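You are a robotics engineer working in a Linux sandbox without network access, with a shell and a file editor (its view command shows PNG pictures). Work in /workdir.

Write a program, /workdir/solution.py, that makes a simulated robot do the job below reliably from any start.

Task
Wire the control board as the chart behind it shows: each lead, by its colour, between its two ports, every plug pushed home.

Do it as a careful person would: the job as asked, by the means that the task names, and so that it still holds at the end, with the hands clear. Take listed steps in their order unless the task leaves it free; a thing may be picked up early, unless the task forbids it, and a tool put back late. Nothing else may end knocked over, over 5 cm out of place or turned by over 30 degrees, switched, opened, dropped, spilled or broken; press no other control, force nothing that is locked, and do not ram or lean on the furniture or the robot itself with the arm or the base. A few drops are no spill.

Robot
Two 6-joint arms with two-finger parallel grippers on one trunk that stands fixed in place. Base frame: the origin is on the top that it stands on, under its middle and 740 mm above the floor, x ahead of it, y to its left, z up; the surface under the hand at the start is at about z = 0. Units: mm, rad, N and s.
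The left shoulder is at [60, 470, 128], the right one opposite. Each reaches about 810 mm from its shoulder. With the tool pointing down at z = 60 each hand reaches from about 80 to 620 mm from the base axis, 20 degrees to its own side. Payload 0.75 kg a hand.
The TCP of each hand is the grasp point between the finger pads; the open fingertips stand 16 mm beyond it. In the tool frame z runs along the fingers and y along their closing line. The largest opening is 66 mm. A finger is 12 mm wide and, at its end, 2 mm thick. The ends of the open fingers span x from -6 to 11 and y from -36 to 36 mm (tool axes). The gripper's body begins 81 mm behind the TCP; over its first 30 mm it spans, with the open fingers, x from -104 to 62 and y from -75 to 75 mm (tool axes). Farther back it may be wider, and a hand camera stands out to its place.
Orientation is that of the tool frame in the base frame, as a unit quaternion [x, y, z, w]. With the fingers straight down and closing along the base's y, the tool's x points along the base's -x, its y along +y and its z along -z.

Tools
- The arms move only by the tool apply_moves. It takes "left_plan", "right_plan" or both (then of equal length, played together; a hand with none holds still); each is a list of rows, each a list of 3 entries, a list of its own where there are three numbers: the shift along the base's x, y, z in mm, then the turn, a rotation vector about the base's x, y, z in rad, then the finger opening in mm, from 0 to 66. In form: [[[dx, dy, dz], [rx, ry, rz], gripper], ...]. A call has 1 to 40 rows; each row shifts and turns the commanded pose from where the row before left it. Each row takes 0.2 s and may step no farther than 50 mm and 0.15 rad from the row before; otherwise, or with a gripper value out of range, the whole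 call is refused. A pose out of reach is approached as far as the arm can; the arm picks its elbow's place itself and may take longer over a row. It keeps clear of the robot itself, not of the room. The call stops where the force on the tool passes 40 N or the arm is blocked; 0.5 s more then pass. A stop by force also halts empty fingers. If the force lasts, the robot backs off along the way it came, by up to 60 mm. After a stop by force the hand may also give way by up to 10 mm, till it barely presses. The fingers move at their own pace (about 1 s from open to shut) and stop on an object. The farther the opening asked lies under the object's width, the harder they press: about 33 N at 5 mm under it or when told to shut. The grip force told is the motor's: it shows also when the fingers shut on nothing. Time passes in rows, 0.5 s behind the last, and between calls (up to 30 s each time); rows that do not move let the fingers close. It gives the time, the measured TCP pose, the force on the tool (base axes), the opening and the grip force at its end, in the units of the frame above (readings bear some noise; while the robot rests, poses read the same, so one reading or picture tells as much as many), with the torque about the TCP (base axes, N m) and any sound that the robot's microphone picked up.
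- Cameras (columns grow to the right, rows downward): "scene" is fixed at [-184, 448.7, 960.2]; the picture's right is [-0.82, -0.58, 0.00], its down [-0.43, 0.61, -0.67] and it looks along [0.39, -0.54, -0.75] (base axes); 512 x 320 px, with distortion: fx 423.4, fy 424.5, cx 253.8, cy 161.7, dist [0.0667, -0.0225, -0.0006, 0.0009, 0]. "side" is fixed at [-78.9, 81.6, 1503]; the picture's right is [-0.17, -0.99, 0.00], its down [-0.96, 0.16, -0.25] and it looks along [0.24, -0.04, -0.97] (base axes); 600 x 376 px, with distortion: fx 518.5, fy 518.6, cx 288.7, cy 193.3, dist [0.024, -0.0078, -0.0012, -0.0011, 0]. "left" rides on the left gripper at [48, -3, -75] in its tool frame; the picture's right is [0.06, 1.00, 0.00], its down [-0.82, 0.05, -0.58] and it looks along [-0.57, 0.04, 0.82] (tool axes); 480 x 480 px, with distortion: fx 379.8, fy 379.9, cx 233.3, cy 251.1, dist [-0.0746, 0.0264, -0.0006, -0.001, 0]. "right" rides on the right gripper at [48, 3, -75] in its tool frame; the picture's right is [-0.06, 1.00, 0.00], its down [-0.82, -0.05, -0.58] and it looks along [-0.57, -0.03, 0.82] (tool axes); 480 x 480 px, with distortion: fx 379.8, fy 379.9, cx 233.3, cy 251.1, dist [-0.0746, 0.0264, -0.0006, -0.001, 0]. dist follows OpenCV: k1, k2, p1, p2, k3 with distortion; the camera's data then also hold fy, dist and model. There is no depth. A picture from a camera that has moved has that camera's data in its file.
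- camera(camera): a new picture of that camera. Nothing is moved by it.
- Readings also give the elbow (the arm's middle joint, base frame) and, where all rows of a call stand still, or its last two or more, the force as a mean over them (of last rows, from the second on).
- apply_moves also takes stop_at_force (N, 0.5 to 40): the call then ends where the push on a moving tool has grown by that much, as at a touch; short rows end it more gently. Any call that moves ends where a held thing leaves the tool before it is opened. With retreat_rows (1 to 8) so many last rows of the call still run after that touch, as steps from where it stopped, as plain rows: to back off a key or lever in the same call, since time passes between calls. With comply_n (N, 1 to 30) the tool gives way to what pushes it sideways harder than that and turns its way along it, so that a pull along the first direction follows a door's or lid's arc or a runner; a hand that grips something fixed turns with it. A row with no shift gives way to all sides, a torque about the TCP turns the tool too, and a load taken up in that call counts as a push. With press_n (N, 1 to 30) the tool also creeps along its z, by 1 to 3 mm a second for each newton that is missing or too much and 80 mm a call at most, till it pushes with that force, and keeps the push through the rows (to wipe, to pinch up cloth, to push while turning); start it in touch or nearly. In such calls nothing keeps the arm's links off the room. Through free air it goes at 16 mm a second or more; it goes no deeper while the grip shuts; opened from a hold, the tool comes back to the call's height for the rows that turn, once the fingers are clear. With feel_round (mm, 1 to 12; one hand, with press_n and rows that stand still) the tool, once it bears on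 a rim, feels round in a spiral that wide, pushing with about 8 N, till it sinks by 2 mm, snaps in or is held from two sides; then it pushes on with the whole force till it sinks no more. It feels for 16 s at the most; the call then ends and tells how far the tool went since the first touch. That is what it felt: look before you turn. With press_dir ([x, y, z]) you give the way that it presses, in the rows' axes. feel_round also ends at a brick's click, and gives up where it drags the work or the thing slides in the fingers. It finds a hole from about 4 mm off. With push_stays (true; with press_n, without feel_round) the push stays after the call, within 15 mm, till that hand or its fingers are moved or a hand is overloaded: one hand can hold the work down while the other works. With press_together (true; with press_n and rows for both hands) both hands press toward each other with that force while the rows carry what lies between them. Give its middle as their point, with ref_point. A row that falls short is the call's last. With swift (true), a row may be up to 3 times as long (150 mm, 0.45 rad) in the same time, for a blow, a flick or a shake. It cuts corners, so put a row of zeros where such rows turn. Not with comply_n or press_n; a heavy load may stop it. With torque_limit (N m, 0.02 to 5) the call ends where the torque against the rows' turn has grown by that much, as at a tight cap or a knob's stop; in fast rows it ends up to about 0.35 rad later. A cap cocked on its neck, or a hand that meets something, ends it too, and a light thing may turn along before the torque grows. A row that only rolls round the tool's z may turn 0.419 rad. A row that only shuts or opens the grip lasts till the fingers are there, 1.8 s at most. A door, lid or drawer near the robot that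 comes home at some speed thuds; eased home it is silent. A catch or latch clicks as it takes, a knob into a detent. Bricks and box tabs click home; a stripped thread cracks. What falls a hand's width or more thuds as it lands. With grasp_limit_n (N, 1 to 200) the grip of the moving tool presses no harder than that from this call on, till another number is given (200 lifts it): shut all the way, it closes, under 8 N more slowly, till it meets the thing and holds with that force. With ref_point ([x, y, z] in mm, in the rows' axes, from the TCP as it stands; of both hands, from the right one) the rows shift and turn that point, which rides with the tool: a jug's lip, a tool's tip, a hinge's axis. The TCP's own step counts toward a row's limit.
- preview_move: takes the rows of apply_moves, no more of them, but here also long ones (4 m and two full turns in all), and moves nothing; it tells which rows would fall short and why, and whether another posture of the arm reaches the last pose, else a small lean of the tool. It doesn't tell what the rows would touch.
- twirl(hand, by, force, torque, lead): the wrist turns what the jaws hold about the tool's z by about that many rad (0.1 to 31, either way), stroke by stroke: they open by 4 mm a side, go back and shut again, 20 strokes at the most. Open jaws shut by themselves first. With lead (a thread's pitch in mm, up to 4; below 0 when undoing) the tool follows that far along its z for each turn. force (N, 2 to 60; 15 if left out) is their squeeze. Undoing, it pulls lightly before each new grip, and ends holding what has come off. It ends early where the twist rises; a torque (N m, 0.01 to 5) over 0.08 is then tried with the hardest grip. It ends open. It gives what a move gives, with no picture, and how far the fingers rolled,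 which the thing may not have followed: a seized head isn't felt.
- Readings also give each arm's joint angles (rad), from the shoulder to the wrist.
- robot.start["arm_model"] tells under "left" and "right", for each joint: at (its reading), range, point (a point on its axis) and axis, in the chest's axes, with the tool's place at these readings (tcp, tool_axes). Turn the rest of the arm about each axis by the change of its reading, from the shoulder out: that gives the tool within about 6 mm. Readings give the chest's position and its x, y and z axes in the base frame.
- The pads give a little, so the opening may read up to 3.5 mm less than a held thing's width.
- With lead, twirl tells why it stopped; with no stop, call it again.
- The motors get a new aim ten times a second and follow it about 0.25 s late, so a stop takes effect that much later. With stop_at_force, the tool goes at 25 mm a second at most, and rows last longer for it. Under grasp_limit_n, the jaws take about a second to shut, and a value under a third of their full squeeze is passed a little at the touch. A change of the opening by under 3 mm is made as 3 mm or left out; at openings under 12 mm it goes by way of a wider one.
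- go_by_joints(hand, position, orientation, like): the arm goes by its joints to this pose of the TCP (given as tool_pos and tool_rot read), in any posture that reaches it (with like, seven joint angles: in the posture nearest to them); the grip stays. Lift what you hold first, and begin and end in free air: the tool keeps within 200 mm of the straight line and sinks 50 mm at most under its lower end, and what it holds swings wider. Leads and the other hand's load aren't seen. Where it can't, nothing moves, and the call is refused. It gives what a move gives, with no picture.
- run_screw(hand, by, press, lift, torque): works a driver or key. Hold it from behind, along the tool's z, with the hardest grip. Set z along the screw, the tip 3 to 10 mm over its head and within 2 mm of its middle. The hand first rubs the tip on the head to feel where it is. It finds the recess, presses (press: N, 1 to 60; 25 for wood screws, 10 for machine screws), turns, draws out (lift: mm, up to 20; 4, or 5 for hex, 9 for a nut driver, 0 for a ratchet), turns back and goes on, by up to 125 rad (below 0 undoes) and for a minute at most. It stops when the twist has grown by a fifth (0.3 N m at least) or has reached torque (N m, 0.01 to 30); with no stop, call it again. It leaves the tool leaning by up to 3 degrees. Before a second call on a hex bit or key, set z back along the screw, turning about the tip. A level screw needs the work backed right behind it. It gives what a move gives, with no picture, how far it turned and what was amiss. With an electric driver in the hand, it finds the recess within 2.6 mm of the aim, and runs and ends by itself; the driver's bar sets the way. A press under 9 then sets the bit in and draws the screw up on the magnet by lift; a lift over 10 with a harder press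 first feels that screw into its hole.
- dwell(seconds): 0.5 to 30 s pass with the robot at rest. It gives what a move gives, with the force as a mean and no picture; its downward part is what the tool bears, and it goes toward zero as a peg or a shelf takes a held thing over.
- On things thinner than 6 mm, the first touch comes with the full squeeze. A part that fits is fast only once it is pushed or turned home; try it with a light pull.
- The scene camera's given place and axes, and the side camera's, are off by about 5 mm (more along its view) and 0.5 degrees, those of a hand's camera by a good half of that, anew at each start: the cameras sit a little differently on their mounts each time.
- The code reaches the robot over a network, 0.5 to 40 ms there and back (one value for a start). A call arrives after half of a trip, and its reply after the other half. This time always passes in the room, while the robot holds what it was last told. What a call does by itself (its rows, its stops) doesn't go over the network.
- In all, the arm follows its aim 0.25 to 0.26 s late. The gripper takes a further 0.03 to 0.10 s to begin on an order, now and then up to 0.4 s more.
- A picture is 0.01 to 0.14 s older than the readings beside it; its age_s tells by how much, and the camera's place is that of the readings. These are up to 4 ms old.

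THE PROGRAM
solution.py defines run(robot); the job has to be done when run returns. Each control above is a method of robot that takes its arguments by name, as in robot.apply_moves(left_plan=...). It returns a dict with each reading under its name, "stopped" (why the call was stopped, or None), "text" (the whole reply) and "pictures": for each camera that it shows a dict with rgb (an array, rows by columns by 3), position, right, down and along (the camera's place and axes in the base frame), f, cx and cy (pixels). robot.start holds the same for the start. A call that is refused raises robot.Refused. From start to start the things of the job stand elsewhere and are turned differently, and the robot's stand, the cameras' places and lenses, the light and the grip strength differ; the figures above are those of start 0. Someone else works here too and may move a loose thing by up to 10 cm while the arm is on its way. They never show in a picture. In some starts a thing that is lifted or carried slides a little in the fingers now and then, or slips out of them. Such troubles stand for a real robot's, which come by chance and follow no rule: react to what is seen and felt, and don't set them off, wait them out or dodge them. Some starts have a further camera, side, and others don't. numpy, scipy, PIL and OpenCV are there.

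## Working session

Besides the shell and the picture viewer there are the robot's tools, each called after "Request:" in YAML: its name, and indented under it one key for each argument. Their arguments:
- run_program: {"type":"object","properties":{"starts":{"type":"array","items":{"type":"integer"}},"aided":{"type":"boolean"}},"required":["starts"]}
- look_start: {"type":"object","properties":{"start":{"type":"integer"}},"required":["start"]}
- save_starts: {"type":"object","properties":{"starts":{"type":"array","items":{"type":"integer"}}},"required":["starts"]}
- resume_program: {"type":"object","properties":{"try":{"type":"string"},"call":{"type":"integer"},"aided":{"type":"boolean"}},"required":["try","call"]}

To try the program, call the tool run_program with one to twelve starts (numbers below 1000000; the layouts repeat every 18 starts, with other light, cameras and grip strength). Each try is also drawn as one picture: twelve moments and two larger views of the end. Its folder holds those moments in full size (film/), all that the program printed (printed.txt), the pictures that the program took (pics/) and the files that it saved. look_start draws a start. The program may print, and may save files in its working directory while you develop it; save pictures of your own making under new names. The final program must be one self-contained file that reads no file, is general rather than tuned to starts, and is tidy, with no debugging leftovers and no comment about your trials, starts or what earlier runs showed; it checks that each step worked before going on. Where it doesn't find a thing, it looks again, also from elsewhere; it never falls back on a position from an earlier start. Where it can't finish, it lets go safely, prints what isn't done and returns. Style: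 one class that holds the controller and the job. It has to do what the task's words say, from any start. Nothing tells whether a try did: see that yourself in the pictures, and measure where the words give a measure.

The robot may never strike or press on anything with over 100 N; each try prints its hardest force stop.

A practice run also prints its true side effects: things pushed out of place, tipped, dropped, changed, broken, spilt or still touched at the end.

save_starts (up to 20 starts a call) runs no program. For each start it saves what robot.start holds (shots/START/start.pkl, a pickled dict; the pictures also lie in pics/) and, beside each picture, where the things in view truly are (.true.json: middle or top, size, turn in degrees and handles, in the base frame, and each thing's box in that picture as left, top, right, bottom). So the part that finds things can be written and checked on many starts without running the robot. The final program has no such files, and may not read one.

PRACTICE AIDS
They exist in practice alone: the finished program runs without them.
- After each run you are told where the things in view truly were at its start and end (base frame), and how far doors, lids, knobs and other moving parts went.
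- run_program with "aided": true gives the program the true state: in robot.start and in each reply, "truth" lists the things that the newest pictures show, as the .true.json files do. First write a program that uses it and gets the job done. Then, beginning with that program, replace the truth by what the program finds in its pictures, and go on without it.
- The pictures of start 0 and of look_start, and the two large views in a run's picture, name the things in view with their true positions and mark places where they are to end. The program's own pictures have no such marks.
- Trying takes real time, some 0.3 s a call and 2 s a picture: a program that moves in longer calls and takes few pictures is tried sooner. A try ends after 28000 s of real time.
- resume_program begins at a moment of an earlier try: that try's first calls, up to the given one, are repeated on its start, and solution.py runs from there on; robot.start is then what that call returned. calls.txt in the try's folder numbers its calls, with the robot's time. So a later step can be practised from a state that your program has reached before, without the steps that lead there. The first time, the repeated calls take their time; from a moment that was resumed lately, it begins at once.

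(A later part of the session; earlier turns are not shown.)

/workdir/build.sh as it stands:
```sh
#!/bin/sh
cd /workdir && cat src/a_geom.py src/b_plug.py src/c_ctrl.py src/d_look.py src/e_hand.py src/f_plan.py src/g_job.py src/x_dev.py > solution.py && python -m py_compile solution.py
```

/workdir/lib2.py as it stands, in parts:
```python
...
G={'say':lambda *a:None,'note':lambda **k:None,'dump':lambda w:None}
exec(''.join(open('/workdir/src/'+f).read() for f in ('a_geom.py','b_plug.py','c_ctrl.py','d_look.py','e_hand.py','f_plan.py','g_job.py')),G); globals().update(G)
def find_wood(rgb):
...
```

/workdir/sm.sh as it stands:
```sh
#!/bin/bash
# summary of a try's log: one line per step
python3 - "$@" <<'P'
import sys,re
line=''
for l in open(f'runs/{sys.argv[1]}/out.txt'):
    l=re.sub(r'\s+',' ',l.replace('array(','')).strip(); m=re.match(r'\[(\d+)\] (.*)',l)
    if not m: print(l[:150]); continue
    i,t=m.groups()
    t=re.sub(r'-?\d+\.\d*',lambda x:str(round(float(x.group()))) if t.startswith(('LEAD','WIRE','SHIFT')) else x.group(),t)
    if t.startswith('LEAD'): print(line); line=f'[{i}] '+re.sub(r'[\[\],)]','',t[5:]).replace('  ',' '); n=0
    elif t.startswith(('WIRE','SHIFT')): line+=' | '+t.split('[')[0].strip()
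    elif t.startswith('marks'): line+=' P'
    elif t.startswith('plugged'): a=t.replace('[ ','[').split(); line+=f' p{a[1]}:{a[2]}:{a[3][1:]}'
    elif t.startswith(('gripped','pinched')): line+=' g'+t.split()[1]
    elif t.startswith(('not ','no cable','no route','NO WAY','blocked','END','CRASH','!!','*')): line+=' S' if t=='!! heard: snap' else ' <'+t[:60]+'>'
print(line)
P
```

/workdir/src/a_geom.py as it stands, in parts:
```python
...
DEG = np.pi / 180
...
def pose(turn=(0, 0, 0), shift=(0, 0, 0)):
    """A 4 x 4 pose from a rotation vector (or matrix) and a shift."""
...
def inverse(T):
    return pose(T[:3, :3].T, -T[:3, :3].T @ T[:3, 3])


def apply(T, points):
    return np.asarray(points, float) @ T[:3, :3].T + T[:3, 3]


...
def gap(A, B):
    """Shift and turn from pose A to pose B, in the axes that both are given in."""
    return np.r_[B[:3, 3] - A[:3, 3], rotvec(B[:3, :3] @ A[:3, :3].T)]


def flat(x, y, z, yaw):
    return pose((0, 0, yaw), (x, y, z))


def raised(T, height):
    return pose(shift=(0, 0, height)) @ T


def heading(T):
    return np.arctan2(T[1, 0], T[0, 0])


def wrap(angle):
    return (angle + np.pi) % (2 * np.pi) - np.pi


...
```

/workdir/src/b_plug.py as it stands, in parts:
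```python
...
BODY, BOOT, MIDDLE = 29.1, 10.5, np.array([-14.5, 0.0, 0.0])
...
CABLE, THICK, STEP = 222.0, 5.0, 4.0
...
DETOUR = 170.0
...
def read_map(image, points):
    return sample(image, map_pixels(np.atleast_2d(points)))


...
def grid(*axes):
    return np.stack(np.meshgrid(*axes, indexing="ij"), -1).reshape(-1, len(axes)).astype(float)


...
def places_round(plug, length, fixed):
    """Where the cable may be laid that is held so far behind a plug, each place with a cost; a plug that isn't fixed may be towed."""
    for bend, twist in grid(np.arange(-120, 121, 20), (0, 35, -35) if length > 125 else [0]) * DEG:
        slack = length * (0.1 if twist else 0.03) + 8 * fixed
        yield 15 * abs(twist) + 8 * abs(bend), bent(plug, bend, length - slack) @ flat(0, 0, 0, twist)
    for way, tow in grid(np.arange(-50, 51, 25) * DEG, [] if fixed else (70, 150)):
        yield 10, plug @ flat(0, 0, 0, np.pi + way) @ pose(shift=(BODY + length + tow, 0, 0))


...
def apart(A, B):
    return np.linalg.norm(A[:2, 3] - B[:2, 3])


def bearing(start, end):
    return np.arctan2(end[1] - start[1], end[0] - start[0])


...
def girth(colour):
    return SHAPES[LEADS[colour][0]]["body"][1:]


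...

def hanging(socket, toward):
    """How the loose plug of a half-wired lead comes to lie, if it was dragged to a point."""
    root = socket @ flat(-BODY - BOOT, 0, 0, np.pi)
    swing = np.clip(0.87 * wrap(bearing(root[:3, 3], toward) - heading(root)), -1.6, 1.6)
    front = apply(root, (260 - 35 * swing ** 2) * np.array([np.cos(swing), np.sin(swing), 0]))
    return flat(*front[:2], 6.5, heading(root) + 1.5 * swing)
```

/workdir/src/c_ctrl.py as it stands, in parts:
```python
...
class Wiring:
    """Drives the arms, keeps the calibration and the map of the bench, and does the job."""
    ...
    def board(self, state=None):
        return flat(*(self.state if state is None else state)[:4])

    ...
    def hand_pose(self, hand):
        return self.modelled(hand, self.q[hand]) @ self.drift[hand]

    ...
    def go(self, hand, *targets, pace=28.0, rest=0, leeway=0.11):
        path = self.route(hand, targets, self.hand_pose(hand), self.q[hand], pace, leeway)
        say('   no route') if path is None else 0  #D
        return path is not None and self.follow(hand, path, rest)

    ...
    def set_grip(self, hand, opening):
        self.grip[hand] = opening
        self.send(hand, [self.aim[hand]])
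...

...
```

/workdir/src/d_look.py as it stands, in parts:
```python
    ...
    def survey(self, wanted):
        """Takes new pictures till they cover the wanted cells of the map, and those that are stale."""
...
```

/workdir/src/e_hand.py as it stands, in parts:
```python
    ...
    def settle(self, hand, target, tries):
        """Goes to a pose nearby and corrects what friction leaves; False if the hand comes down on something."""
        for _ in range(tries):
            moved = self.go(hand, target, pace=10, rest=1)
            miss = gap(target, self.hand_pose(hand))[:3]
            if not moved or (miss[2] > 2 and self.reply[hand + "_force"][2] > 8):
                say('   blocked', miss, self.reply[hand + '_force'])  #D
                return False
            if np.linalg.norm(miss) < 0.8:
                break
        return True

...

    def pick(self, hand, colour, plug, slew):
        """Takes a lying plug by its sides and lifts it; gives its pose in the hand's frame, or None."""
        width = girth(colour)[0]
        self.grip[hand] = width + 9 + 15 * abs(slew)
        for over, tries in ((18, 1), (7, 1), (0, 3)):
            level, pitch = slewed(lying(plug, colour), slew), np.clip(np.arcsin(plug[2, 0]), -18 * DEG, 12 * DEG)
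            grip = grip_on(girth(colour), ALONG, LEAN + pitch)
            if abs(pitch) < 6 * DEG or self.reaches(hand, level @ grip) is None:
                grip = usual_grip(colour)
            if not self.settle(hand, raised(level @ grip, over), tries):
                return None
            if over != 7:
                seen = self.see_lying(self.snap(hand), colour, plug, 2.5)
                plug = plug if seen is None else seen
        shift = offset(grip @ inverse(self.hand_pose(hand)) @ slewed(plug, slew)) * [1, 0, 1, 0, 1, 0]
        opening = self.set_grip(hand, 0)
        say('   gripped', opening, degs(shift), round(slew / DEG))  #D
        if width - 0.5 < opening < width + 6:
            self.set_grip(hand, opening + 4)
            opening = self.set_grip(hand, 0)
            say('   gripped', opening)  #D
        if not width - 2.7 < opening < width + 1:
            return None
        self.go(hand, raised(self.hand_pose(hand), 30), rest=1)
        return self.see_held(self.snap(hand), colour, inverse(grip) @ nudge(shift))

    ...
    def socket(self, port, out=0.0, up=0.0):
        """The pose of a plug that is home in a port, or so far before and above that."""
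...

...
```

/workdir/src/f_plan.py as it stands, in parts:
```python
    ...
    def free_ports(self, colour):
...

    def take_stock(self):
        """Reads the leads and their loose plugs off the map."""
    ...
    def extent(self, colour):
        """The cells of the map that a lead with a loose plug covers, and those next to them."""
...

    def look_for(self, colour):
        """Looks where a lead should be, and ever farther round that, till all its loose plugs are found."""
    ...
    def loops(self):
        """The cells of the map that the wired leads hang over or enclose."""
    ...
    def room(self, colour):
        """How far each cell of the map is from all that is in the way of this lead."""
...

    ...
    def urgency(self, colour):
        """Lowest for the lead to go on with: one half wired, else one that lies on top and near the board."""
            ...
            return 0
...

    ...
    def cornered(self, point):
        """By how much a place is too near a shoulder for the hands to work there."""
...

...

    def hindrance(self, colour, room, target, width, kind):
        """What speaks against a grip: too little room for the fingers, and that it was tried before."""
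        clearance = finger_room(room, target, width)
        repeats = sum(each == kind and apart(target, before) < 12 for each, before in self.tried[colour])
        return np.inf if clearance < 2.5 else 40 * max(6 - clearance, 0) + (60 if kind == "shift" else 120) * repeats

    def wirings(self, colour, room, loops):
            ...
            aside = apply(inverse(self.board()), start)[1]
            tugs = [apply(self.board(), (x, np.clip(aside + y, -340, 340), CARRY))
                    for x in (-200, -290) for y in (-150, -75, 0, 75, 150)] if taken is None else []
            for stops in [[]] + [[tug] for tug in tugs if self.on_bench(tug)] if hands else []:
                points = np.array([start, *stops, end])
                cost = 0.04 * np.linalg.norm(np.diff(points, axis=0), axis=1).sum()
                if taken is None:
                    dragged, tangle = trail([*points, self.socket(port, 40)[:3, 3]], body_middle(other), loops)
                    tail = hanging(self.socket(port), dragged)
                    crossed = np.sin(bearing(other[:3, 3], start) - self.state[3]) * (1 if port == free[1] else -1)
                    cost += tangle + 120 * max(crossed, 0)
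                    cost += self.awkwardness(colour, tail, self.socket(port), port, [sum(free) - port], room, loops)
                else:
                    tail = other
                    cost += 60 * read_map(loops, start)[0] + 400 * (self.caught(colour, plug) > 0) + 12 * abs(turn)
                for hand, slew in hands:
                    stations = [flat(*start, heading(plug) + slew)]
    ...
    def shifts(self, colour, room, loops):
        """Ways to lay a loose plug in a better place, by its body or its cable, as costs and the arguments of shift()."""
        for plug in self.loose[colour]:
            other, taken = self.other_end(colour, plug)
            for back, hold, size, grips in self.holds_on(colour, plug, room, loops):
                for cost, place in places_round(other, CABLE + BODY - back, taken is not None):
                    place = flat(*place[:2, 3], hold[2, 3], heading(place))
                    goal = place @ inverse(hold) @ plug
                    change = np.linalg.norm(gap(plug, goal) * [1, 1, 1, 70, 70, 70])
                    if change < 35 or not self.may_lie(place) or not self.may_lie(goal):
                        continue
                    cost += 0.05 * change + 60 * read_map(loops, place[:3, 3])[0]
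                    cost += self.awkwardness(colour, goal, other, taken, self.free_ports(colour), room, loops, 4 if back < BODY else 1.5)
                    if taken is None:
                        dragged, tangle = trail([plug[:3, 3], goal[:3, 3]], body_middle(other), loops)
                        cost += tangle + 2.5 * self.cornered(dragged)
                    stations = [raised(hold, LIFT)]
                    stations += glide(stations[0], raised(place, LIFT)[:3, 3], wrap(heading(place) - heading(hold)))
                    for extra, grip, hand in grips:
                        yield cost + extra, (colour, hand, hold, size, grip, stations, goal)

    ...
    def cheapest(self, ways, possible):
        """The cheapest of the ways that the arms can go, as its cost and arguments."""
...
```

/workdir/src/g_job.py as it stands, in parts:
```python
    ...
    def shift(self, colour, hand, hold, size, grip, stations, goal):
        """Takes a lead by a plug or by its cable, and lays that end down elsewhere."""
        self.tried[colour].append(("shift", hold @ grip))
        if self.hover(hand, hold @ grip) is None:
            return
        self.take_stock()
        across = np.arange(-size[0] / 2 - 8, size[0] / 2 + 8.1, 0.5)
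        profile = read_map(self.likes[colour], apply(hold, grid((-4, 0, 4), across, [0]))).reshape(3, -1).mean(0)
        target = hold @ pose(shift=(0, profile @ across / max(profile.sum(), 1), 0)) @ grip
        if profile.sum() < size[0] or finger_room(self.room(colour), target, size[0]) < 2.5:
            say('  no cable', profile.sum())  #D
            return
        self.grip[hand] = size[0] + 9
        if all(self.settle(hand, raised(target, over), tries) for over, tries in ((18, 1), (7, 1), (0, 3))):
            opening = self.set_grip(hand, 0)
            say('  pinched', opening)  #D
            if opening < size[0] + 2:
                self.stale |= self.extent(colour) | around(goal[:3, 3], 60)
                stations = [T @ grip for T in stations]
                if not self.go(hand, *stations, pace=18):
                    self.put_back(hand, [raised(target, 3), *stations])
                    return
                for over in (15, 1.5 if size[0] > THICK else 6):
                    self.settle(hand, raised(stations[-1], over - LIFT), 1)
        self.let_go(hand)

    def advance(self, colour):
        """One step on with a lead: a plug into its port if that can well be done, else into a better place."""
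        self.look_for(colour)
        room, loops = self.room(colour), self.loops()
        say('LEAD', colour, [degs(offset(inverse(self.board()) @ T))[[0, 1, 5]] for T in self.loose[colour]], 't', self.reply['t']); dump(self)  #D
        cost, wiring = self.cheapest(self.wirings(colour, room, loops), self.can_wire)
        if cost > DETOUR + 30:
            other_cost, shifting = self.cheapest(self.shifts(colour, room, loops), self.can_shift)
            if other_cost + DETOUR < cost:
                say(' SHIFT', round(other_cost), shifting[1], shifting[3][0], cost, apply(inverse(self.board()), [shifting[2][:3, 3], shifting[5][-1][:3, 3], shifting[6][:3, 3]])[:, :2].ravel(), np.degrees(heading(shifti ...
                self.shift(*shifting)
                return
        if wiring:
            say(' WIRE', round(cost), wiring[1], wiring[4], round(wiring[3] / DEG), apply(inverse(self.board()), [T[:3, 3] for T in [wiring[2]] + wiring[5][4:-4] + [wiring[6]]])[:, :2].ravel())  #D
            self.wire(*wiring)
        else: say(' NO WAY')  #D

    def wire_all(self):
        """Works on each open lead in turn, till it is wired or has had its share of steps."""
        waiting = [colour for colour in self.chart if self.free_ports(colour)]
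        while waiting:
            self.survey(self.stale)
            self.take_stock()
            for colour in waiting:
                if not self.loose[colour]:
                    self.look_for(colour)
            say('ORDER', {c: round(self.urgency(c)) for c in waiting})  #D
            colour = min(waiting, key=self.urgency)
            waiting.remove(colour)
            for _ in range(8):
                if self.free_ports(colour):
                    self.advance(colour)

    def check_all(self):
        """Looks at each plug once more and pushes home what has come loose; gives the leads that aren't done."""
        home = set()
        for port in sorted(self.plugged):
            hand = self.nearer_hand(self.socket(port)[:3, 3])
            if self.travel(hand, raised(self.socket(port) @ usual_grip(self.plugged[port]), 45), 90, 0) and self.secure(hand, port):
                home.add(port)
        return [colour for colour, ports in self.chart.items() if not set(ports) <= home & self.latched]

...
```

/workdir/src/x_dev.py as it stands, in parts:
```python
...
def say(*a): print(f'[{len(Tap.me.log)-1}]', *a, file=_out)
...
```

```bash
cd /workdir && python3 - <<'E'
def rep(f,a,b):
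    s=open('src/'+f).read(); assert s.count(a)==1,(f,a,s.count(a)); open('src/'+f,'w').write(s.replace(a,b))
rep('b_plug.py','''def hanging(socket, toward):
    """How the loose plug of a half-wired lead comes to lie, if it was dragged to a point."""
    root = socket @ flat(-BODY - BOOT, 0, 0, np.pi)
    swing = np.clip(0.87 * wrap(bearing(root[:3, 3], toward) - heading(root)), -1.6, 1.6)
    front = apply(root, (260 - 35 * swing ** 2) * np.array([np.cos(swing), np.sin(swing), 0]))
    return flat(*front[:2], 6.5, heading(root) + 1.5 * swing)
''','''def hanging(socket, toward, kept):
    """How the loose plug of a half-wired lead comes to lie if it is brought to a point; the cable
    straightens, and keeps only a share of the swing to the side."""
    root = socket @ flat(-BODY - BOOT, 0, 0, np.pi)
    swing = np.clip(kept * wrap(bearing(root[:3, 3], toward) - heading(root)), -1.6, 1.6)
    front = apply(root, (259 - 39 * swing ** 2) * np.array([np.cos(swing), np.sin(swing), 0]))
    return flat(*front[:2], 6.5, heading(root) + 1.55 * swing)
''')
rep('f_plan.py','hanging(self.socket(port), dragged)','hanging(self.socket(port), dragged, 0.87)')
rep('b_plug.py','''    for bend, twist in grid(np.arange(-120, 121, 20), (0, 35, -35) if length > 125 else [0]) * DEG:
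''','''    for bend, twist in (grid(np.arange(-140, 141, 10), [0]) if fixed else grid(np.arange(-120, 121, 20), (0, 35, -35))) * DEG:
''')
rep('f_plan.py','''                    change = np.linalg.norm(gap(plug, goal) * [1, 1, 1, 70, 70, 70])
                    if change < 35''','''                    goal = goal if taken is None else hanging(other, goal[:3, 3], 0.95)
                    change = np.linalg.norm(gap(plug, goal) * [1, 1, 1, 70, 70, 70])
                    if change < 25''')
rep('f_plan.py','''                    cost += 0.05 * change + 60 * read_map(loops, place[:3, 3])[0]
''','''                    cost += 0.05 * change + 60 * read_map(loops, place[:3, 3])[0] + 40 * self.repeats(colour, "goal", goal, 20)
''')
rep('f_plan.py','''                        cost += tangle + 2.5 * self.cornered(dragged)
''','''                        cost += tangle + 2.5 * self.cornered(dragged) + 4 * max(back - 80, 0)
''')
rep('f_plan.py','''    def hindrance(self, colour''','''    def repeats(self, colour, kind, T, within):
        """How often this kind of thing was tried with a lead at about this place."""
        return sum(each == kind and apart(T, before) < within for each, before in self.tried[colour])

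    def hindrance(self, colour''')
rep('f_plan.py','''        repeats = sum(each == kind and apart(target, before) < 12 for each, before in self.tried[colour])
        return np.inf if clearance < 2.5 else 40 * max(6 - clearance, 0) + (60 if kind == "shift" else 120) * repeats
''','''        again = (60 if kind == "shift" else 120) * self.repeats(colour, kind, target, 12)
        return np.inf if clearance < 2.5 else 40 * max(6 - clearance, 0) + again
''')
rep('e_hand.py','miss[2] > 2 and','miss[2] > 3.2 and')
rep('e_hand.py','''    def pick(self, hand''','''    def tip_over(self, hand, colour, plug):
        """If the fingers are shut on the narrow faces of a plug, rolls it and lets it slide off flat; says whether they were."""
        (width, height), start = girth(colour), self.hand_pose(hand)
        if width == height or abs(self.reply[hand + "_gripper_width"] - height + 1.1) > 1.3:
            return False
        for roll in (55, -55):
            rolled = raised(plug @ pose((roll * DEG, 0, 0)) @ inverse(plug) @ start, 34)
            x, _, z = apply(inverse(self.board()) @ rolled, grid((-104, 62), (-75, 75), (-81, -200))).T
            if np.all((x < -45) | (z > 90)) and self.go(hand, raised(start, 34), rolled, pace=15):
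                self.set_grip(hand, 56)
                self.go(hand, rolled @ pose(shift=(0, 0, -45)), raised(start, 80))
                say('   tipped', roll)  #D
                self.stale |= self.extent(colour)
                return True
        return False

    def pick(self, hand''')
rep('e_hand.py','''        if not width - 2.7 < opening < width + 1:
''','''        if self.tip_over(hand, colour, level) or not width - 2.7 < opening < width + 1:
''')
rep('e_hand.py','''says whether they were."""''','''says whether it did."""''')
rep('g_job.py','''        self.tried[colour].append(("shift", hold @ grip))
''','''        self.tried[colour] += [("shift", hold @ grip), ("goal", goal)]
''')
rep('g_job.py','''            say('  pinched', opening)  #D
            if opening < size[0] + 2:
''','''            say('  pinched', opening)  #D
            if opening < 1.2:
                self.set_grip(hand, size[0] + 9)
                self.settle(hand, raised(target, -2), 2)
                opening = self.set_grip(hand, 0)
                say('  pinched', opening)  #D
            if opening < size[0] + 2 and not (size[0] > THICK and self.tip_over(hand, colour, hold)):
''')
rep('g_job.py','''    def advance(self, colour):''','''    def advance(self, colour, may_shift):''')
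rep('g_job.py','''        if cost > DETOUR + 30:''','''        if may_shift and cost > DETOUR + 30:''')
rep('g_job.py','''        if wiring:
''','''        if cost < (np.inf if may_shift else 2 * DETOUR):
''')
s=open('src/g_job.py').read()
a=s.index('    def wire_all('); b=s.index('    def check_all(')
s=s[:a]+'''    def wire_all(self):
        """Works on each open lead in turn; one that makes no headway waits till the others have had theirs."""
        turns = dict.fromkeys(self.chart, 0)
        while waiting := [colour for colour in self.chart if self.free_ports(colour) and turns[colour] < 3]:
            self.survey(self.stale)
            self.take_stock()
            for colour in waiting:
                if not self.loose[colour]:
                    self.look_for(colour)
            say('ORDER', {c: round(self.urgency(c)) for c in waiting})  #D
            colour = min(waiting, key=lambda each: (turns[each], self.urgency(each)))
            turns[colour] += 1
            for free in (2, 1):
                for steps_left in (3, 2, 1, 0):
                    if len(self.free_ports(colour)) == free:
                        self.advance(colour, steps_left > 0)

'''+s[b:]
open('src/g_job.py','w').write(s)
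E
cat > src/e10.py <<'E'


_wire_all = Wiring.wire_all
def wire_all2(self):
    if not getattr(self, 'once', 0):
        self.once = 1
        for colour in ('green', 'yellow', 'blue'):
            self.look_for(colour); room, loops = self.room(colour), self.loops()
            ways = [w for w in self.shifts(colour, room, loops) if w[1][3][0] == THICK and min(apart(w[1][2], p) for p in self.loose[colour]) > 105]
            c, a = self.cheapest(ways, self.can_shift)
            say('LEAD forced', colour, c)
            if a: self.shift(*a)
        for colour in ('green', 'yellow', 'blue'):
            for k in range(3):
                if len(self.free_ports(colour)) == 2: self.advance(colour, True)
    _wire_all(self)
Wiring.wire_all = wire_all2
E
sed -i "s/elif t.startswith(('not ',/elif t.startswith(('tipped','REFUSED','not ',/" sm.sh
cat src/{a_geom,b_plug,c_ctrl,d_look,e_hand,f_plan,g_job,x_dev}.py > /tmp/s.py; python -m py_compile /tmp/s.py; python3 t_plan2.py 018_start18:275 018_start20:281 018_start19:636 018_start23:391
```

```text
   018_start18:275 ['green:SHIFT r 5.0 c75/inf 3.0s'] 3.2
   018_start20:281 ['white:SHIFT l 5.0 c77/inf 4.9s'] 5.2
   018_start19:636 ['yellow:SHIFT r 5.0 c60/inf 2.5s'] 2.5
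   018_start23:391 ['green:SHIFT r 5.0 c164/422 13.9s'] 14.1
```

View /workdir/v/a.png

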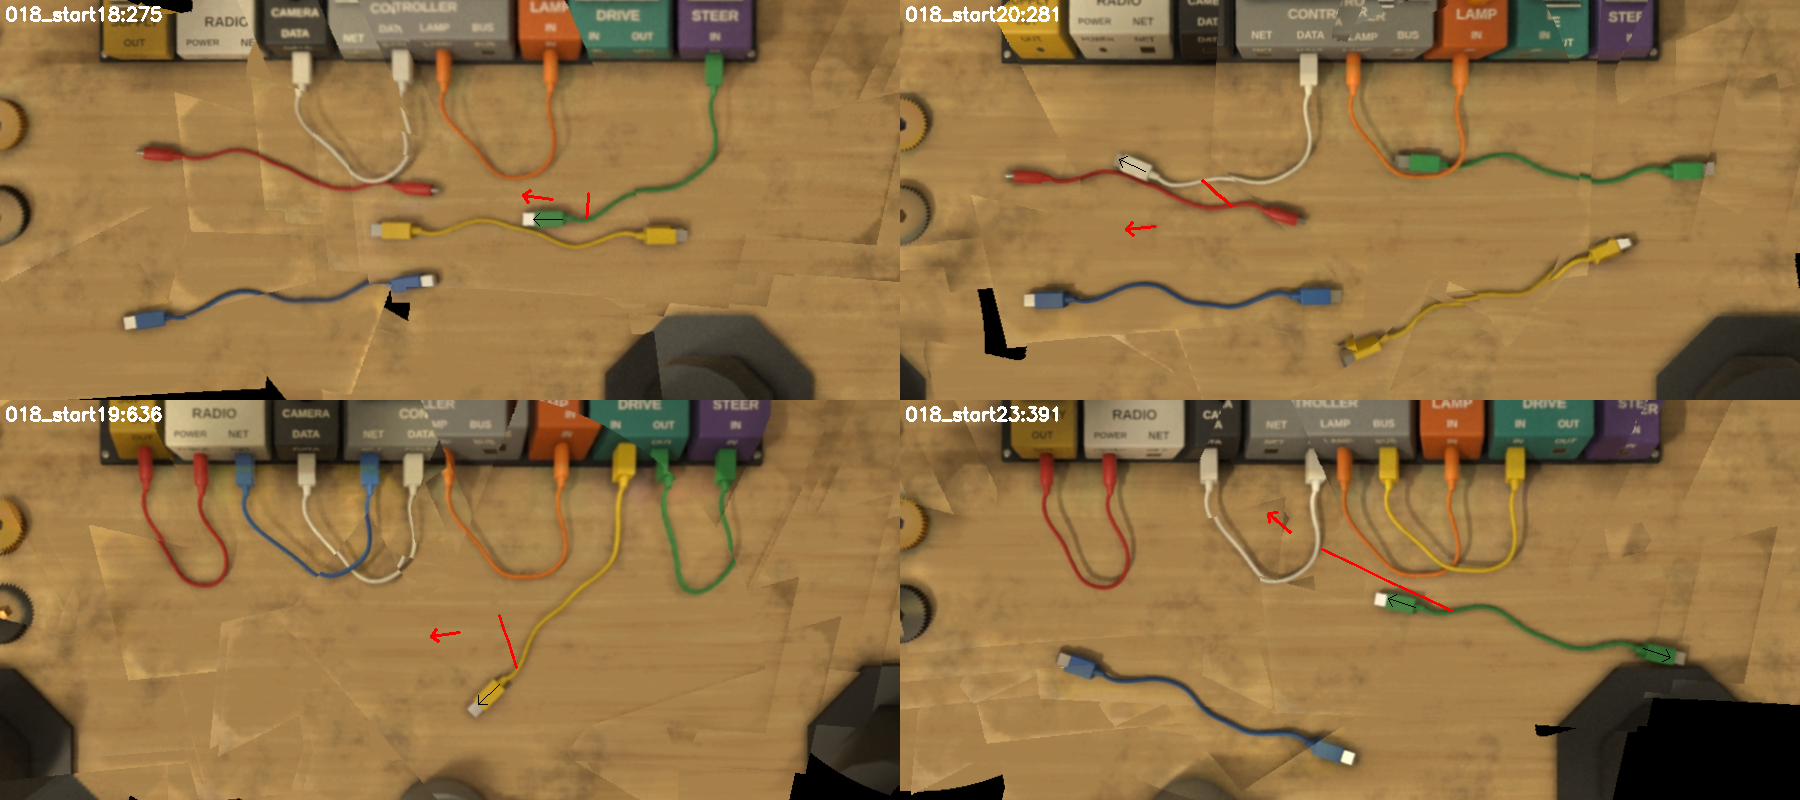

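```bash
cd /workdir && sed -i 's/grid(np.arange(-50, 51, 25) \* DEG, \[\] if fixed else (70, 150))/grid(np.arange(-45, 46, 9) * DEG, [] if fixed else (70, 140))/' src/b_plug.py && python3 t_plan2.py 018_start23:391 && cat src/{a_geom,b_plug,c_ctrl,d_look,e_hand,f_plan,g_job,x_dev,e10}.py > solution.py && python -m py_compile solution.py
```

```text
   018_start23:391 ['green:SHIFT r 16.0 c81/422 8.0s'] 8.1
```

Request:
run_program:
  starts: [41,25,26,29,30,31,32,33]
  aided: true

```text
start 41: the program ran to its end; ended at 144 s after 66 calls; force stops 0; side effects: none; picture: runs/019_start41/film.png
truly, at the start (base frame, mm): red lead middle [242.0, 37.0, 3.0]; red plug middle [239.0, 168.0, 6.0], turned 1.0 degrees; red plug middle [246.0, -94.0, 6.0], turned -179.0 degrees; blue lead middle [122.0, -15.0, 3.0]; blue plug middle [164.0, 110.0, 7.0], turned -19.0 degrees; blue plug middle [79.0, -141.0, 7.0], turned 161.0 degrees; white lead middle [294.0, 56.0, 3.0]; white plug middle [285.0, 186.0, 6.0], turned 4.0 degrees; white plug middle [304.0, -74.0, 6.0], turned -176.0 degrees; orange lead middle [323.0, -319.0, 4.0]; orange plug middle [339.0, -188.0, 6.0], turned -3.0 degrees; orange plug middle [324.0, -449.0, 6.0], turned 177.0 degrees; yellow lead middle [288.0, -431.0, 3.0]; yellow plug middle [329.0, -305.0, 7.0], turned -18.0 degrees; yellow plug middle [246.0, -557.0, 7.0], turned 162.0 degrees; green lead middle [202.0, -339.0, 3.0]
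truly, at the end (base frame, mm): red lead middle [242.0, 37.0, 3.0]; red plug middle [239.0, 168.0, 6.0], turned 1.0 degrees; red plug middle [246.0, -94.0, 6.0], turned -179.0 degrees; blue lead middle [122.0, -15.0, 3.0]; blue plug middle [164.0, 110.0, 7.0], turned -19.0 degrees; blue plug middle [79.0, -141.0, 7.0], turned 161.0 degrees; white lead middle [294.0, 56.0, 3.0]; white plug middle [285.0, 186.0, 6.0], turned 4.0 degrees; white plug middle [304.0, -74.0, 6.0], turned -176.0 degrees; orange lead middle [323.0, -319.0, 4.0]; orange plug middle [339.0, -188.0, 6.0], turned -3.0 degrees; orange plug middle [324.0, -449.0, 6.0], turned 177.0 degrees; yellow lead middle [288.0, -431.0, 3.0]; yellow plug middle [329.0, -305.0, 7.0], turned -18.0 degrees; yellow plug middle [246.0, -557.0, 7.0], turned 162.0 degrees; green lead middle [202.0, -339.0, 3.0]
crash KeyError('green')

start 25: the program ran to its end; ended at 140 s after 62 calls; force stops 0; side effects: none; picture: runs/019_start25/film.png
truly, at the start (base frame, mm): red lead middle [227.0, 176.0, 3.0]; red plug middle [230.0, 307.0, 6.0], turned -2.0 degrees; red plug middle [223.0, 46.0, 6.0], turned 178.0 degrees; blue lead middle [154.0, 34.0, 3.0]; blue plug middle [165.0, 166.0, 7.0], turned -5.0 degrees; blue plug middle [142.0, -98.0, 7.0], turned 175.0 degrees; white lead middle [290.0, 132.0, 3.0]; white plug middle [301.0, 262.0, 6.0], turned -5.0 degrees; white plug middle [278.0, 2.0, 6.0], turned 175.0 degrees; orange lead middle [316.0, -274.0, 3.0]; orange plug middle [305.0, -144.0, 6.0], turned 5.0 degrees; orange plug middle [327.0, -404.0, 6.0], turned -175.0 degrees; yellow lead middle [172.0, -143.0, 3.0]; yellow plug middle [172.0, -10.0, 7.0], turned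 0.0 degrees; yellow plug middle [172.0, -275.0, 7.0], turned -180.0 degrees; green lead middle [242.0, -230.0, 3.0]
truly, at the end (base frame, mm): red lead middle [227.0, 176.0, 3.0]; red plug middle [230.0, 307.0, 6.0], turned -2.0 degrees; red plug middle [223.0, 46.0, 6.0], turned 178.0 degrees; blue lead middle [154.0, 34.0, 3.0]; blue plug middle [165.0, 166.0, 7.0], turned -5.0 degrees; blue plug middle [142.0, -98.0, 7.0], turned 175.0 degrees; white lead middle [290.0, 132.0, 3.0]; white plug middle [301.0, 262.0, 6.0], turned -5.0 degrees; white plug middle [278.0, 2.0, 6.0], turned 175.0 degrees; orange lead middle [316.0, -274.0, 3.0]; orange plug middle [305.0, -144.0, 6.0], turned 5.0 degrees; orange plug middle [327.0, -404.0, 6.0], turned -175.0 degrees; yellow lead middle [172.0, -143.0, 3.0]; yellow plug middle [172.0, -10.0, 7.0], turned 0.0 degrees; yellow plug middle [172.0, -275.0, 7.0], turned -180.0 degrees; green lead middle [242.0, -230.0, 3.0]
crash KeyError('green')

start 26: the program ran to its end; ended at 125 s after 63 calls; force stops 0; side effects: none; picture: runs/019_start26/film.png
truly, at the start (base frame, mm): red lead middle [290.0, 134.0, 3.0]; red plug middle [287.0, 265.0, 6.0], turned 1.0 degrees; red plug middle [293.0, 4.0, 6.0], turned -179.0 degrees; blue lead middle [174.0, 92.0, 3.0]; blue plug middle [197.0, 222.0, 7.0], turned -10.0 degrees; blue plug middle [150.0, -39.0, 7.0], turned 170.0 degrees; white lead middle [361.0, 187.0, 3.0]; white plug middle [366.0, 317.0, 6.0], turned -2.0 degrees; white plug middle [355.0, 56.0, 6.0], turned 178.0 degrees; orange lead middle [336.0, -160.0, 4.0]; orange plug middle [354.0, -32.0, 6.0], turned -7.0 degrees; orange plug middle [334.0, -286.0, 7.0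], turned -172.0 degrees; yellow lead middle [183.0, -199.0, 3.0]; yellow plug middle [237.0, -77.0, 7.0], turned -24.0 degrees; yellow plug middle [129.0, -320.0, 7.0], turned 156.0 degrees; green lead middle [308.0, -249.0, 4.0]
truly, at the end (base frame, mm): red lead middle [290.0, 134.0, 3.0]; red plug middle [287.0, 265.0, 6.0], turned 1.0 degrees; red plug middle [293.0, 4.0, 6.0], turned -179.0 degrees; blue lead middle [174.0, 92.0, 3.0]; blue plug middle [197.0, 222.0, 7.0], turned -10.0 degrees; blue plug middle [150.0, -39.0, 7.0], turned 170.0 degrees; white lead middle [361.0, 187.0, 3.0]; white plug middle [366.0, 317.0, 6.0], turned -2.0 degrees; white plug middle [355.0, 56.0, 6.0], turned 178.0 degrees; orange lead middle [336.0, -160.0, 4.0]; orange plug middle [354.0, -32.0, 6.0], turned -7.0 degrees; orange plug middle [334.0, -286.0, 7.0], turned -172.0 degrees; yellow lead middle [183.0, -199.0, 3.0]; yellow plug middle [237.0, -77.0, 7.0], turned -24.0 degrees; yellow plug middle [129.0, -320.0, 7.0], turned 156.0 degrees; green lead middle [308.0, -249.0, 4.0]
crash KeyError('green')

start 29: the program ran to its end; ended at 141 s after 67 calls; force stops 0; side effects: none; picture: runs/019_start29/film.png
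truly, at the start (base frame, mm): red lead middle [309.0, 215.0, 3.0]; red plug middle [338.0, 342.0, 6.0], turned -13.0 degrees; red plug middle [281.0, 87.0, 6.0], turned 167.0 degrees; blue lead middle [185.0, 112.0, 3.0]; blue plug middle [178.0, 244.0, 7.0], turned 3.0 degrees; blue plug middle [192.0, -21.0, 7.0], turned -177.0 degrees; white lead middle [371.0, 195.0, 3.0]; white plug middle [374.0, 325.0, 6.0], turned -1.0 degrees; white plug middle [368.0, 64.0, 6.0], turned 179.0 degrees; orange lead middle [351.0, -194.0, 3.0]; orange plug middle [336.0, -64.0, 6.0], turned 7.0 degrees; orange plug middle [367.0, -324.0, 6.0], turned -173.0 degrees; yellow lead middle [227.0, -98.0, 3.0]; yellow plug middle [242.0, 34.0, 7.0], turned -7.0 degrees; yellow plug middle [211.0, -230.0, 7.0], turned 173.0 degrees; green lead middle [245.0, -179.0, 3.0]
truly, at the end (base frame, mm): red lead middle [309.0, 215.0, 3.0]; red plug middle [338.0, 342.0, 6.0], turned -13.0 degrees; red plug middle [281.0, 87.0, 6.0], turned 167.0 degrees; blue lead middle [185.0, 112.0, 3.0]; blue plug middle [178.0, 244.0, 7.0], turned 3.0 degrees; blue plug middle [192.0, -21.0, 7.0], turned -177.0 degrees; white lead middle [371.0, 195.0, 3.0]; white plug middle [374.0, 325.0, 6.0], turned -1.0 degrees; white plug middle [368.0, 64.0, 6.0], turned 179.0 degrees; orange lead middle [351.0, -194.0, 3.0]; orange plug middle [336.0, -64.0, 6.0], turned 7.0 degrees; orange plug middle [367.0, -324.0, 6.0], turned -173.0 degrees; yellow lead middle [227.0, -98.0, 3.0]; yellow plug middle [242.0, 34.0, 7.0], turned -7.0 degrees; yellow plug middle [211.0, -230.0, 7.0], turned 173.0 degrees; green lead middle [245.0, -179.0, 3.0]
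crash KeyError('green')

start 30: the program ran to its end; ended at 126 s after 64 calls; force stops 0; side effects: none; picture: runs/019_start30/film.png
truly, at the start (base frame, mm): red lead middle [282.0, 147.0, 3.0]; red plug middle [284.0, 278.0, 6.0], turned -1.0 degrees; red plug middle [279.0, 16.0, 6.0], turned 179.0 degrees; blue lead middle [151.0, 44.0, 3.0]; blue plug middle [124.0, 173.0, 7.0], turned 12.0 degrees; blue plug middle [178.0, -86.0, 7.0], turned -168.0 degrees; white lead middle [362.0, 155.0, 3.0]; white plug middle [336.0, 283.0, 6.0], turned 11.0 degrees; white plug middle [387.0, 27.0, 6.0], turned -169.0 degrees; orange lead middle [363.0, -238.0, 3.0]; orange plug middle [333.0, -111.0, 6.0], turned 13.0 degrees; orange plug middle [392.0, -365.0, 6.0], turned -167.0 degrees; yellow lead middle [162.0, -113.0, 9.0]; yellow plug middle [174.0, 18.0, 7.0], turned -6.0 degrees; yellow plug middle [149.0, -245.0, 7.0], turned 174.0 degrees; green lead middle [224.0, -183.0, 3.0]
truly, at the end (base frame, mm): red lead middle [282.0, 147.0, 3.0]; red plug middle [284.0, 278.0, 6.0], turned -1.0 degrees; red plug middle [279.0, 16.0, 6.0], turned 179.0 degrees; blue lead middle [151.0, 44.0, 3.0]; blue plug middle [124.0, 173.0, 7.0], turned 12.0 degrees; blue plug middle [178.0, -86.0, 7.0], turned -168.0 degrees; white lead middle [362.0, 155.0, 3.0]; white plug middle [336.0, 283.0, 6.0], turned 11.0 degrees; white plug middle [387.0, 27.0, 6.0], turned -169.0 degrees; orange lead middle [363.0, -238.0, 3.0]; orange plug middle [333.0, -111.0, 6.0], turned 13.0 degrees; orange plug middle [392.0, -365.0, 6.0], turned -167.0 degrees; yellow lead middle [162.0, -113.0, 9.0]; yellow plug middle [174.0, 18.0, 7.0], turned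 -6.0 degrees; yellow plug middle [149.0, -245.0, 7.0], turned 174.0 degrees; green lead middle [224.0, -183.0, 3.0]
crash KeyError('green')

start 31: the program ran to its end; ended at 121 s after 63 calls; force stops 0; side effects: none; picture: runs/019_start31/film.png
truly, at the start (base frame, mm): red lead middle [281.0, 115.0, 3.0]; red plug middle [278.0, 246.0, 6.0], turned 1.0 degrees; red plug middle [285.0, -15.0, 6.0], turned -179.0 degrees; blue lead middle [169.0, 101.0, 3.0]; blue plug middle [187.0, 232.0, 7.0], turned -8.0 degrees; blue plug middle [151.0, -31.0, 7.0], turned 172.0 degrees; white lead middle [334.0, 118.0, 3.0]; white plug middle [340.0, 249.0, 6.0], turned -3.0 degrees; white plug middle [328.0, -12.0, 6.0], turned 177.0 degrees; orange lead middle [390.0, -177.0, 3.0]; orange plug middle [386.0, -46.0, 6.0], turned 2.0 degrees; orange plug middle [394.0, -308.0, 6.0], turned -178.0 degrees; yellow lead middle [198.0, -236.0, 3.0]; yellow plug middle [155.0, -110.0, 7.0], turned 19.0 degrees; yellow plug middle [241.0, -361.0, 7.0], turned -161.0 degrees; green lead middle [324.0, -235.0, 3.0]
truly, at the end (base frame, mm): red lead middle [281.0, 115.0, 3.0]; red plug middle [278.0, 246.0, 6.0], turned 1.0 degrees; red plug middle [285.0, -15.0, 6.0], turned -179.0 degrees; blue lead middle [169.0, 101.0, 3.0]; blue plug middle [187.0, 232.0, 7.0], turned -8.0 degrees; blue plug middle [151.0, -31.0, 7.0], turned 172.0 degrees; white lead middle [334.0, 118.0, 3.0]; white plug middle [340.0, 249.0, 6.0], turned -3.0 degrees; white plug middle [328.0, -12.0, 6.0], turned 177.0 degrees; orange lead middle [390.0, -177.0, 3.0]; orange plug middle [386.0, -46.0, 6.0], turned 2.0 degrees; orange plug middle [394.0, -308.0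, 6.0], turned -178.0 degrees; yellow lead middle [198.0, -236.0, 3.0]; yellow plug middle [155.0, -110.0, 7.0], turned 19.0 degrees; yellow plug middle [241.0, -361.0, 7.0], turned -161.0 degrees; green lead middle [324.0, -235.0, 3.0]
crash KeyError('green')

start 32: the program ran to its end; ended at 125 s after 63 calls; force stops 0; side effects: none; picture: runs/019_start32/film.png
truly, at the start (base frame, mm): red lead middle [294.0, 162.0, 3.0]; red plug middle [288.0, 293.0, 6.0], turned 3.0 degrees; red plug middle [300.0, 32.0, 6.0], turned -177.0 degrees; blue lead middle [164.0, 82.0, 3.0]; blue plug middle [167.0, 215.0, 7.0], turned -2.0 degrees; blue plug middle [160.0, -50.0, 7.0], turned 178.0 degrees; white lead middle [348.0, 147.0, 3.0]; white plug middle [357.0, 277.0, 6.0], turned -4.0 degrees; white plug middle [339.0, 17.0, 6.0], turned 176.0 degrees; orange lead middle [394.0, -266.0, 3.0]; orange plug middle [391.0, -135.0, 6.0], turned 1.0 degrees; orange plug middle [396.0, -397.0, 6.0], turned -179.0 degrees; yellow lead middle [196.0, -229.0, 3.0]; yellow plug middle [211.0, -98.0, 7.0], turned -7.0 degrees; yellow plug middle [180.0, -361.0, 7.0], turned 173.0 degrees; green lead middle [295.0, -247.0, 3.0]
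truly, at the end (base frame, mm): red lead middle [294.0, 162.0, 3.0]; red plug middle [288.0, 293.0, 6.0], turned 3.0 degrees; red plug middle [300.0, 32.0, 6.0], turned -177.0 degrees; blue lead middle [164.0, 82.0, 3.0]; blue plug middle [167.0, 215.0, 7.0], turned -2.0 degrees; blue plug middle [160.0, -50.0, 7.0], turned 178.0 degrees; white lead middle [348.0, 147.0, 3.0]; white plug middle [357.0, 277.0, 6.0], turned -4.0 degrees; white plug middle [339.0, 17.0, 6.0], turned 176.0 degrees; orange lead middle [394.0, -266.0, 3.0]; orange plug middle [391.0, -135.0, 6.0], turned 1.0 degrees; orange plug middle [396.0, -397.0, 6.0], turned -179.0 degrees; yellow lead middle [196.0, -229.0, 3.0]; yellow plug middle [211.0, -98.0, 7.0], turned -7.0 degrees; yellow plug middle [180.0, -361.0, 7.0], turned 173.0 degrees; green lead middle [295.0, -247.0, 3.0]
crash KeyError('green')

start 33: the program ran to its end; ended at 122 s after 63 calls; force stops 0; side effects: none; picture: runs/019_start33/film.png
truly, at the start (base frame, mm): red lead middle [288.0, 153.0, 3.0]; red plug middle [288.0, 284.0, 6.0], turned 0.0 degrees; red plug middle [288.0, 22.0, 6.0], turned 180.0 degrees; blue lead middle [172.0, 105.0, 3.0]; blue plug middle [169.0, 236.0, 7.0], turned -1.0 degrees; blue plug middle [167.0, -29.0, 7.0], turned 179.0 degrees; white lead middle [334.0, 126.0, 3.0]; white plug middle [327.0, 256.0, 6.0], turned 3.0 degrees; white plug middle [342.0, -4.0, 6.0], turned -177.0 degrees; orange lead middle [350.0, -211.0, 3.0]; orange plug middle [374.0, -82.0, 6.0], turned -11.0 degrees; orange plug middle [326.0, -339.0, 6.0], turned 169.0 degrees; yellow lead middle [166.0, -81.0, 9.0]; yellow plug middle [153.0, 50.0, 7.0], turned 6.0 degrees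; yellow plug middle [178.0, -214.0, 7.0], turned -175.0 degrees; green lead middle [291.0, -235.0, 3.0]
truly, at the end (base frame, mm): red lead middle [288.0, 153.0, 3.0]; red plug middle [288.0, 284.0, 6.0], turned 0.0 degrees; red plug middle [288.0, 22.0, 6.0], turned 180.0 degrees; blue lead middle [172.0, 105.0, 3.0]; blue plug middle [169.0, 236.0, 7.0], turned -1.0 degrees; blue plug middle [167.0, -29.0, 7.0], turned 179.0 degrees; white lead middle [334.0, 126.0, 3.0]; white plug middle [327.0, 256.0, 6.0], turned 3.0 degrees; white plug middle [342.0, -4.0, 6.0], turned -177.0 degrees; orange lead middle [350.0, -211.0, 3.0]; orange plug middle [374.0, -82.0, 6.0], turned -11.0 degrees; orange plug middle [326.0, -339.0, 6.0], turned 169.0 degrees; yellow lead middle [166.0, -81.0, 9.0]; yellow plug middle [153.0, 50.0, 7.0], turned 6.0 degrees; yellow plug middle [178.0, -214.0, 7.0], turned -175.0 degrees; green lead middle [291.0, -235.0, 3.0]
crash KeyError('green')
```

```bash
cd /workdir; for s in 41 25 26 29 30 31 32 33; do echo == $s; ./sm.sh 019_start$s | sed -e 's/\( p[0-9]*:[0-9.]*:[-0-9.]*\)\{8,\}/ CHECK/' | cut -c1-200; done
```

```text
== 41
File "solution.py", line 1894, in run
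w = Wiring(tap); w.run(); say('END t', w.reply['t'], 'snaps', w.snaps, sorted(w.plugged))
~~~~~^^
File "solution.py", line 1843, in run
self.wire_all()
~~~~~~~~~~~~~^^
File "solution.py", line 1908, in wire_all2
self.look_for(colour); room, loops = self.room(colour), self.loops()
~~~~~~~~~~~~~^^^^^^^^
File "solution.py", line 1490, in look_for
near = self.extent(colour) & ~self.stale
~~~~~~~~~~~^^^^^^^^
File "solution.py", line 1484, in extent
labels = cv2.connectedComponents(np.uint8(widened(self.likes[colour] > 0.4, 10)))[1]
~~~~~~~~~~^^^^^^^^
KeyError: 'green'

 <CRASH Traceback (most recent call last):>
== 25
File "solution.py", line 1894, in run
w = Wiring(tap); w.run(); say('END t', w.reply['t'], 'snaps', w.snaps, sorted(w.plugged))
~~~~~^^
File "solution.py", line 1843, in run
self.wire_all()
~~~~~~~~~~~~~^^
File "solution.py", line 1908, in wire_all2
self.look_for(colour); room, loops = self.room(colour), self.loops()
~~~~~~~~~~~~~^^^^^^^^
File "solution.py", line 1490, in look_for
near = self.extent(colour) & ~self.stale
~~~~~~~~~~~^^^^^^^^
File "solution.py", line 1484, in extent
labels = cv2.connectedComponents(np.uint8(widened(self.likes[colour] > 0.4, 10)))[1]
~~~~~~~~~~^^^^^^^^
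KeyError: 'green'

 <!! left OOR: row 32 (row 32: the arm would meet the robot's > <CRASH Traceback (most recent call last):>
== 26
File "solution.py", line 1894, in run
w = Wiring(tap); w.run(); say('END t', w.reply['t'], 'snaps', w.snaps, sorted(w.plugged))
~~~~~^^
File "solution.py", line 1843, in run
self.wire_all()
~~~~~~~~~~~~~^^
File "solution.py", line 1908, in wire_all2
self.look_for(colour); room, loops = self.room(colour), self.loops()
~~~~~~~~~~~~~^^^^^^^^
File "solution.py", line 1490, in look_for
near = self.extent(colour) & ~self.stale
~~~~~~~~~~~^^^^^^^^
File "solution.py", line 1484, in extent
labels = cv2.connectedComponents(np.uint8(widened(self.likes[colour] > 0.4, 10)))[1]
~~~~~~~~~~^^^^^^^^
KeyError: 'green'

 <CRASH Traceback (most recent call last):>
== 29
File "solution.py", line 1894, in run
w = Wiring(tap); w.run(); say('END t', w.reply['t'], 'snaps', w.snaps, sorted(w.plugged))
~~~~~^^
File "solution.py", line 1843, in run
self.wire_all()
~~~~~~~~~~~~~^^
File "solution.py", line 1908, in wire_all2
self.look_for(colour); room, loops = self.room(colour), self.loops()
~~~~~~~~~~~~~^^^^^^^^
File "solution.py", line 1490, in look_for
near = self.extent(colour) & ~self.stale
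~~~~~~~~~~~^^^^^^^^
File "solution.py", line 1484, in extent
labels = cv2.connectedComponents(np.uint8(widened(self.likes[colour] > 0.4, 10)))[1]
~~~~~~~~~~^^^^^^^^
KeyError: 'green'

 <CRASH Traceback (most recent call last):>
== 30
File "solution.py", line 1894, in run
w = Wiring(tap); w.run(); say('END t', w.reply['t'], 'snaps', w.snaps, sorted(w.plugged))
~~~~~^^
File "solution.py", line 1843, in run
self.wire_all()
~~~~~~~~~~~~~^^
File "solution.py", line 1908, in wire_all2
self.look_for(colour); room, loops = self.room(colour), self.loops()
~~~~~~~~~~~~~^^^^^^^^
File "solution.py", line 1490, in look_for
near = self.extent(colour) & ~self.stale
~~~~~~~~~~~^^^^^^^^
File "solution.py", line 1484, in extent
labels = cv2.connectedComponents(np.uint8(widened(self.likes[colour] > 0.4, 10)))[1]
~~~~~~~~~~^^^^^^^^
KeyError: 'green'

 <CRASH Traceback (most recent call last):>
== 31
File "solution.py", line 1894, in run
w = Wiring(tap); w.run(); say('END t', w.reply['t'], 'snaps', w.snaps, sorted(w.plugged))
~~~~~^^
File "solution.py", line 1843, in run
self.wire_all()
~~~~~~~~~~~~~^^
File "solution.py", line 1908, in wire_all2
self.look_for(colour); room, loops = self.room(colour), self.loops()
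~~~~~~~~~~~~~^^^^^^^^
File "solution.py", line 1490, in look_for
near = self.extent(colour) & ~self.stale
~~~~~~~~~~~^^^^^^^^
File "solution.py", line 1484, in extent
labels = cv2.connectedComponents(np.uint8(widened(self.likes[colour] > 0.4, 10)))[1]
~~~~~~~~~~^^^^^^^^
KeyError: 'green'

 <CRASH Traceback (most recent call last):>
== 32
File "solution.py", line 1894, in run
w = Wiring(tap); w.run(); say('END t', w.reply['t'], 'snaps', w.snaps, sorted(w.plugged))
~~~~~^^
File "solution.py", line 1843, in run
self.wire_all()
~~~~~~~~~~~~~^^
File "solution.py", line 1908, in wire_all2
self.look_for(colour); room, loops = self.room(colour), self.loops()
~~~~~~~~~~~~~^^^^^^^^
File "solution.py", line 1490, in look_for
near = self.extent(colour) & ~self.stale
~~~~~~~~~~~^^^^^^^^
File "solution.py", line 1484, in extent
labels = cv2.connectedComponents(np.uint8(widened(self.likes[colour] > 0.4, 10)))[1]
~~~~~~~~~~^^^^^^^^
KeyError: 'green'

 <CRASH Traceback (most recent call last):>
== 33
File "solution.py", line 1894, in run
w = Wiring(tap); w.run(); say('END t', w.reply['t'], 'snaps', w.snaps, sorted(w.plugged))
~~~~~^^
File "solution.py", line 1843, in run
self.wire_all()
~~~~~~~~~~~~~^^
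File "solution.py", line 1908, in wire_all2
self.look_for(colour); room, loops = self.room(colour), self.loops()
~~~~~~~~~~~~~^^^^^^^^
File "solution.py", line 1490, in look_for
near = self.extent(colour) & ~self.stale
~~~~~~~~~~~^^^^^^^^
File "solution.py", line 1484, in extent
labels = cv2.connectedComponents(np.uint8(widened(self.likes[colour] > 0.4, 10)))[1]
~~~~~~~~~~^^^^^^^^
KeyError: 'green'

 <CRASH Traceback (most recent call last):>
```

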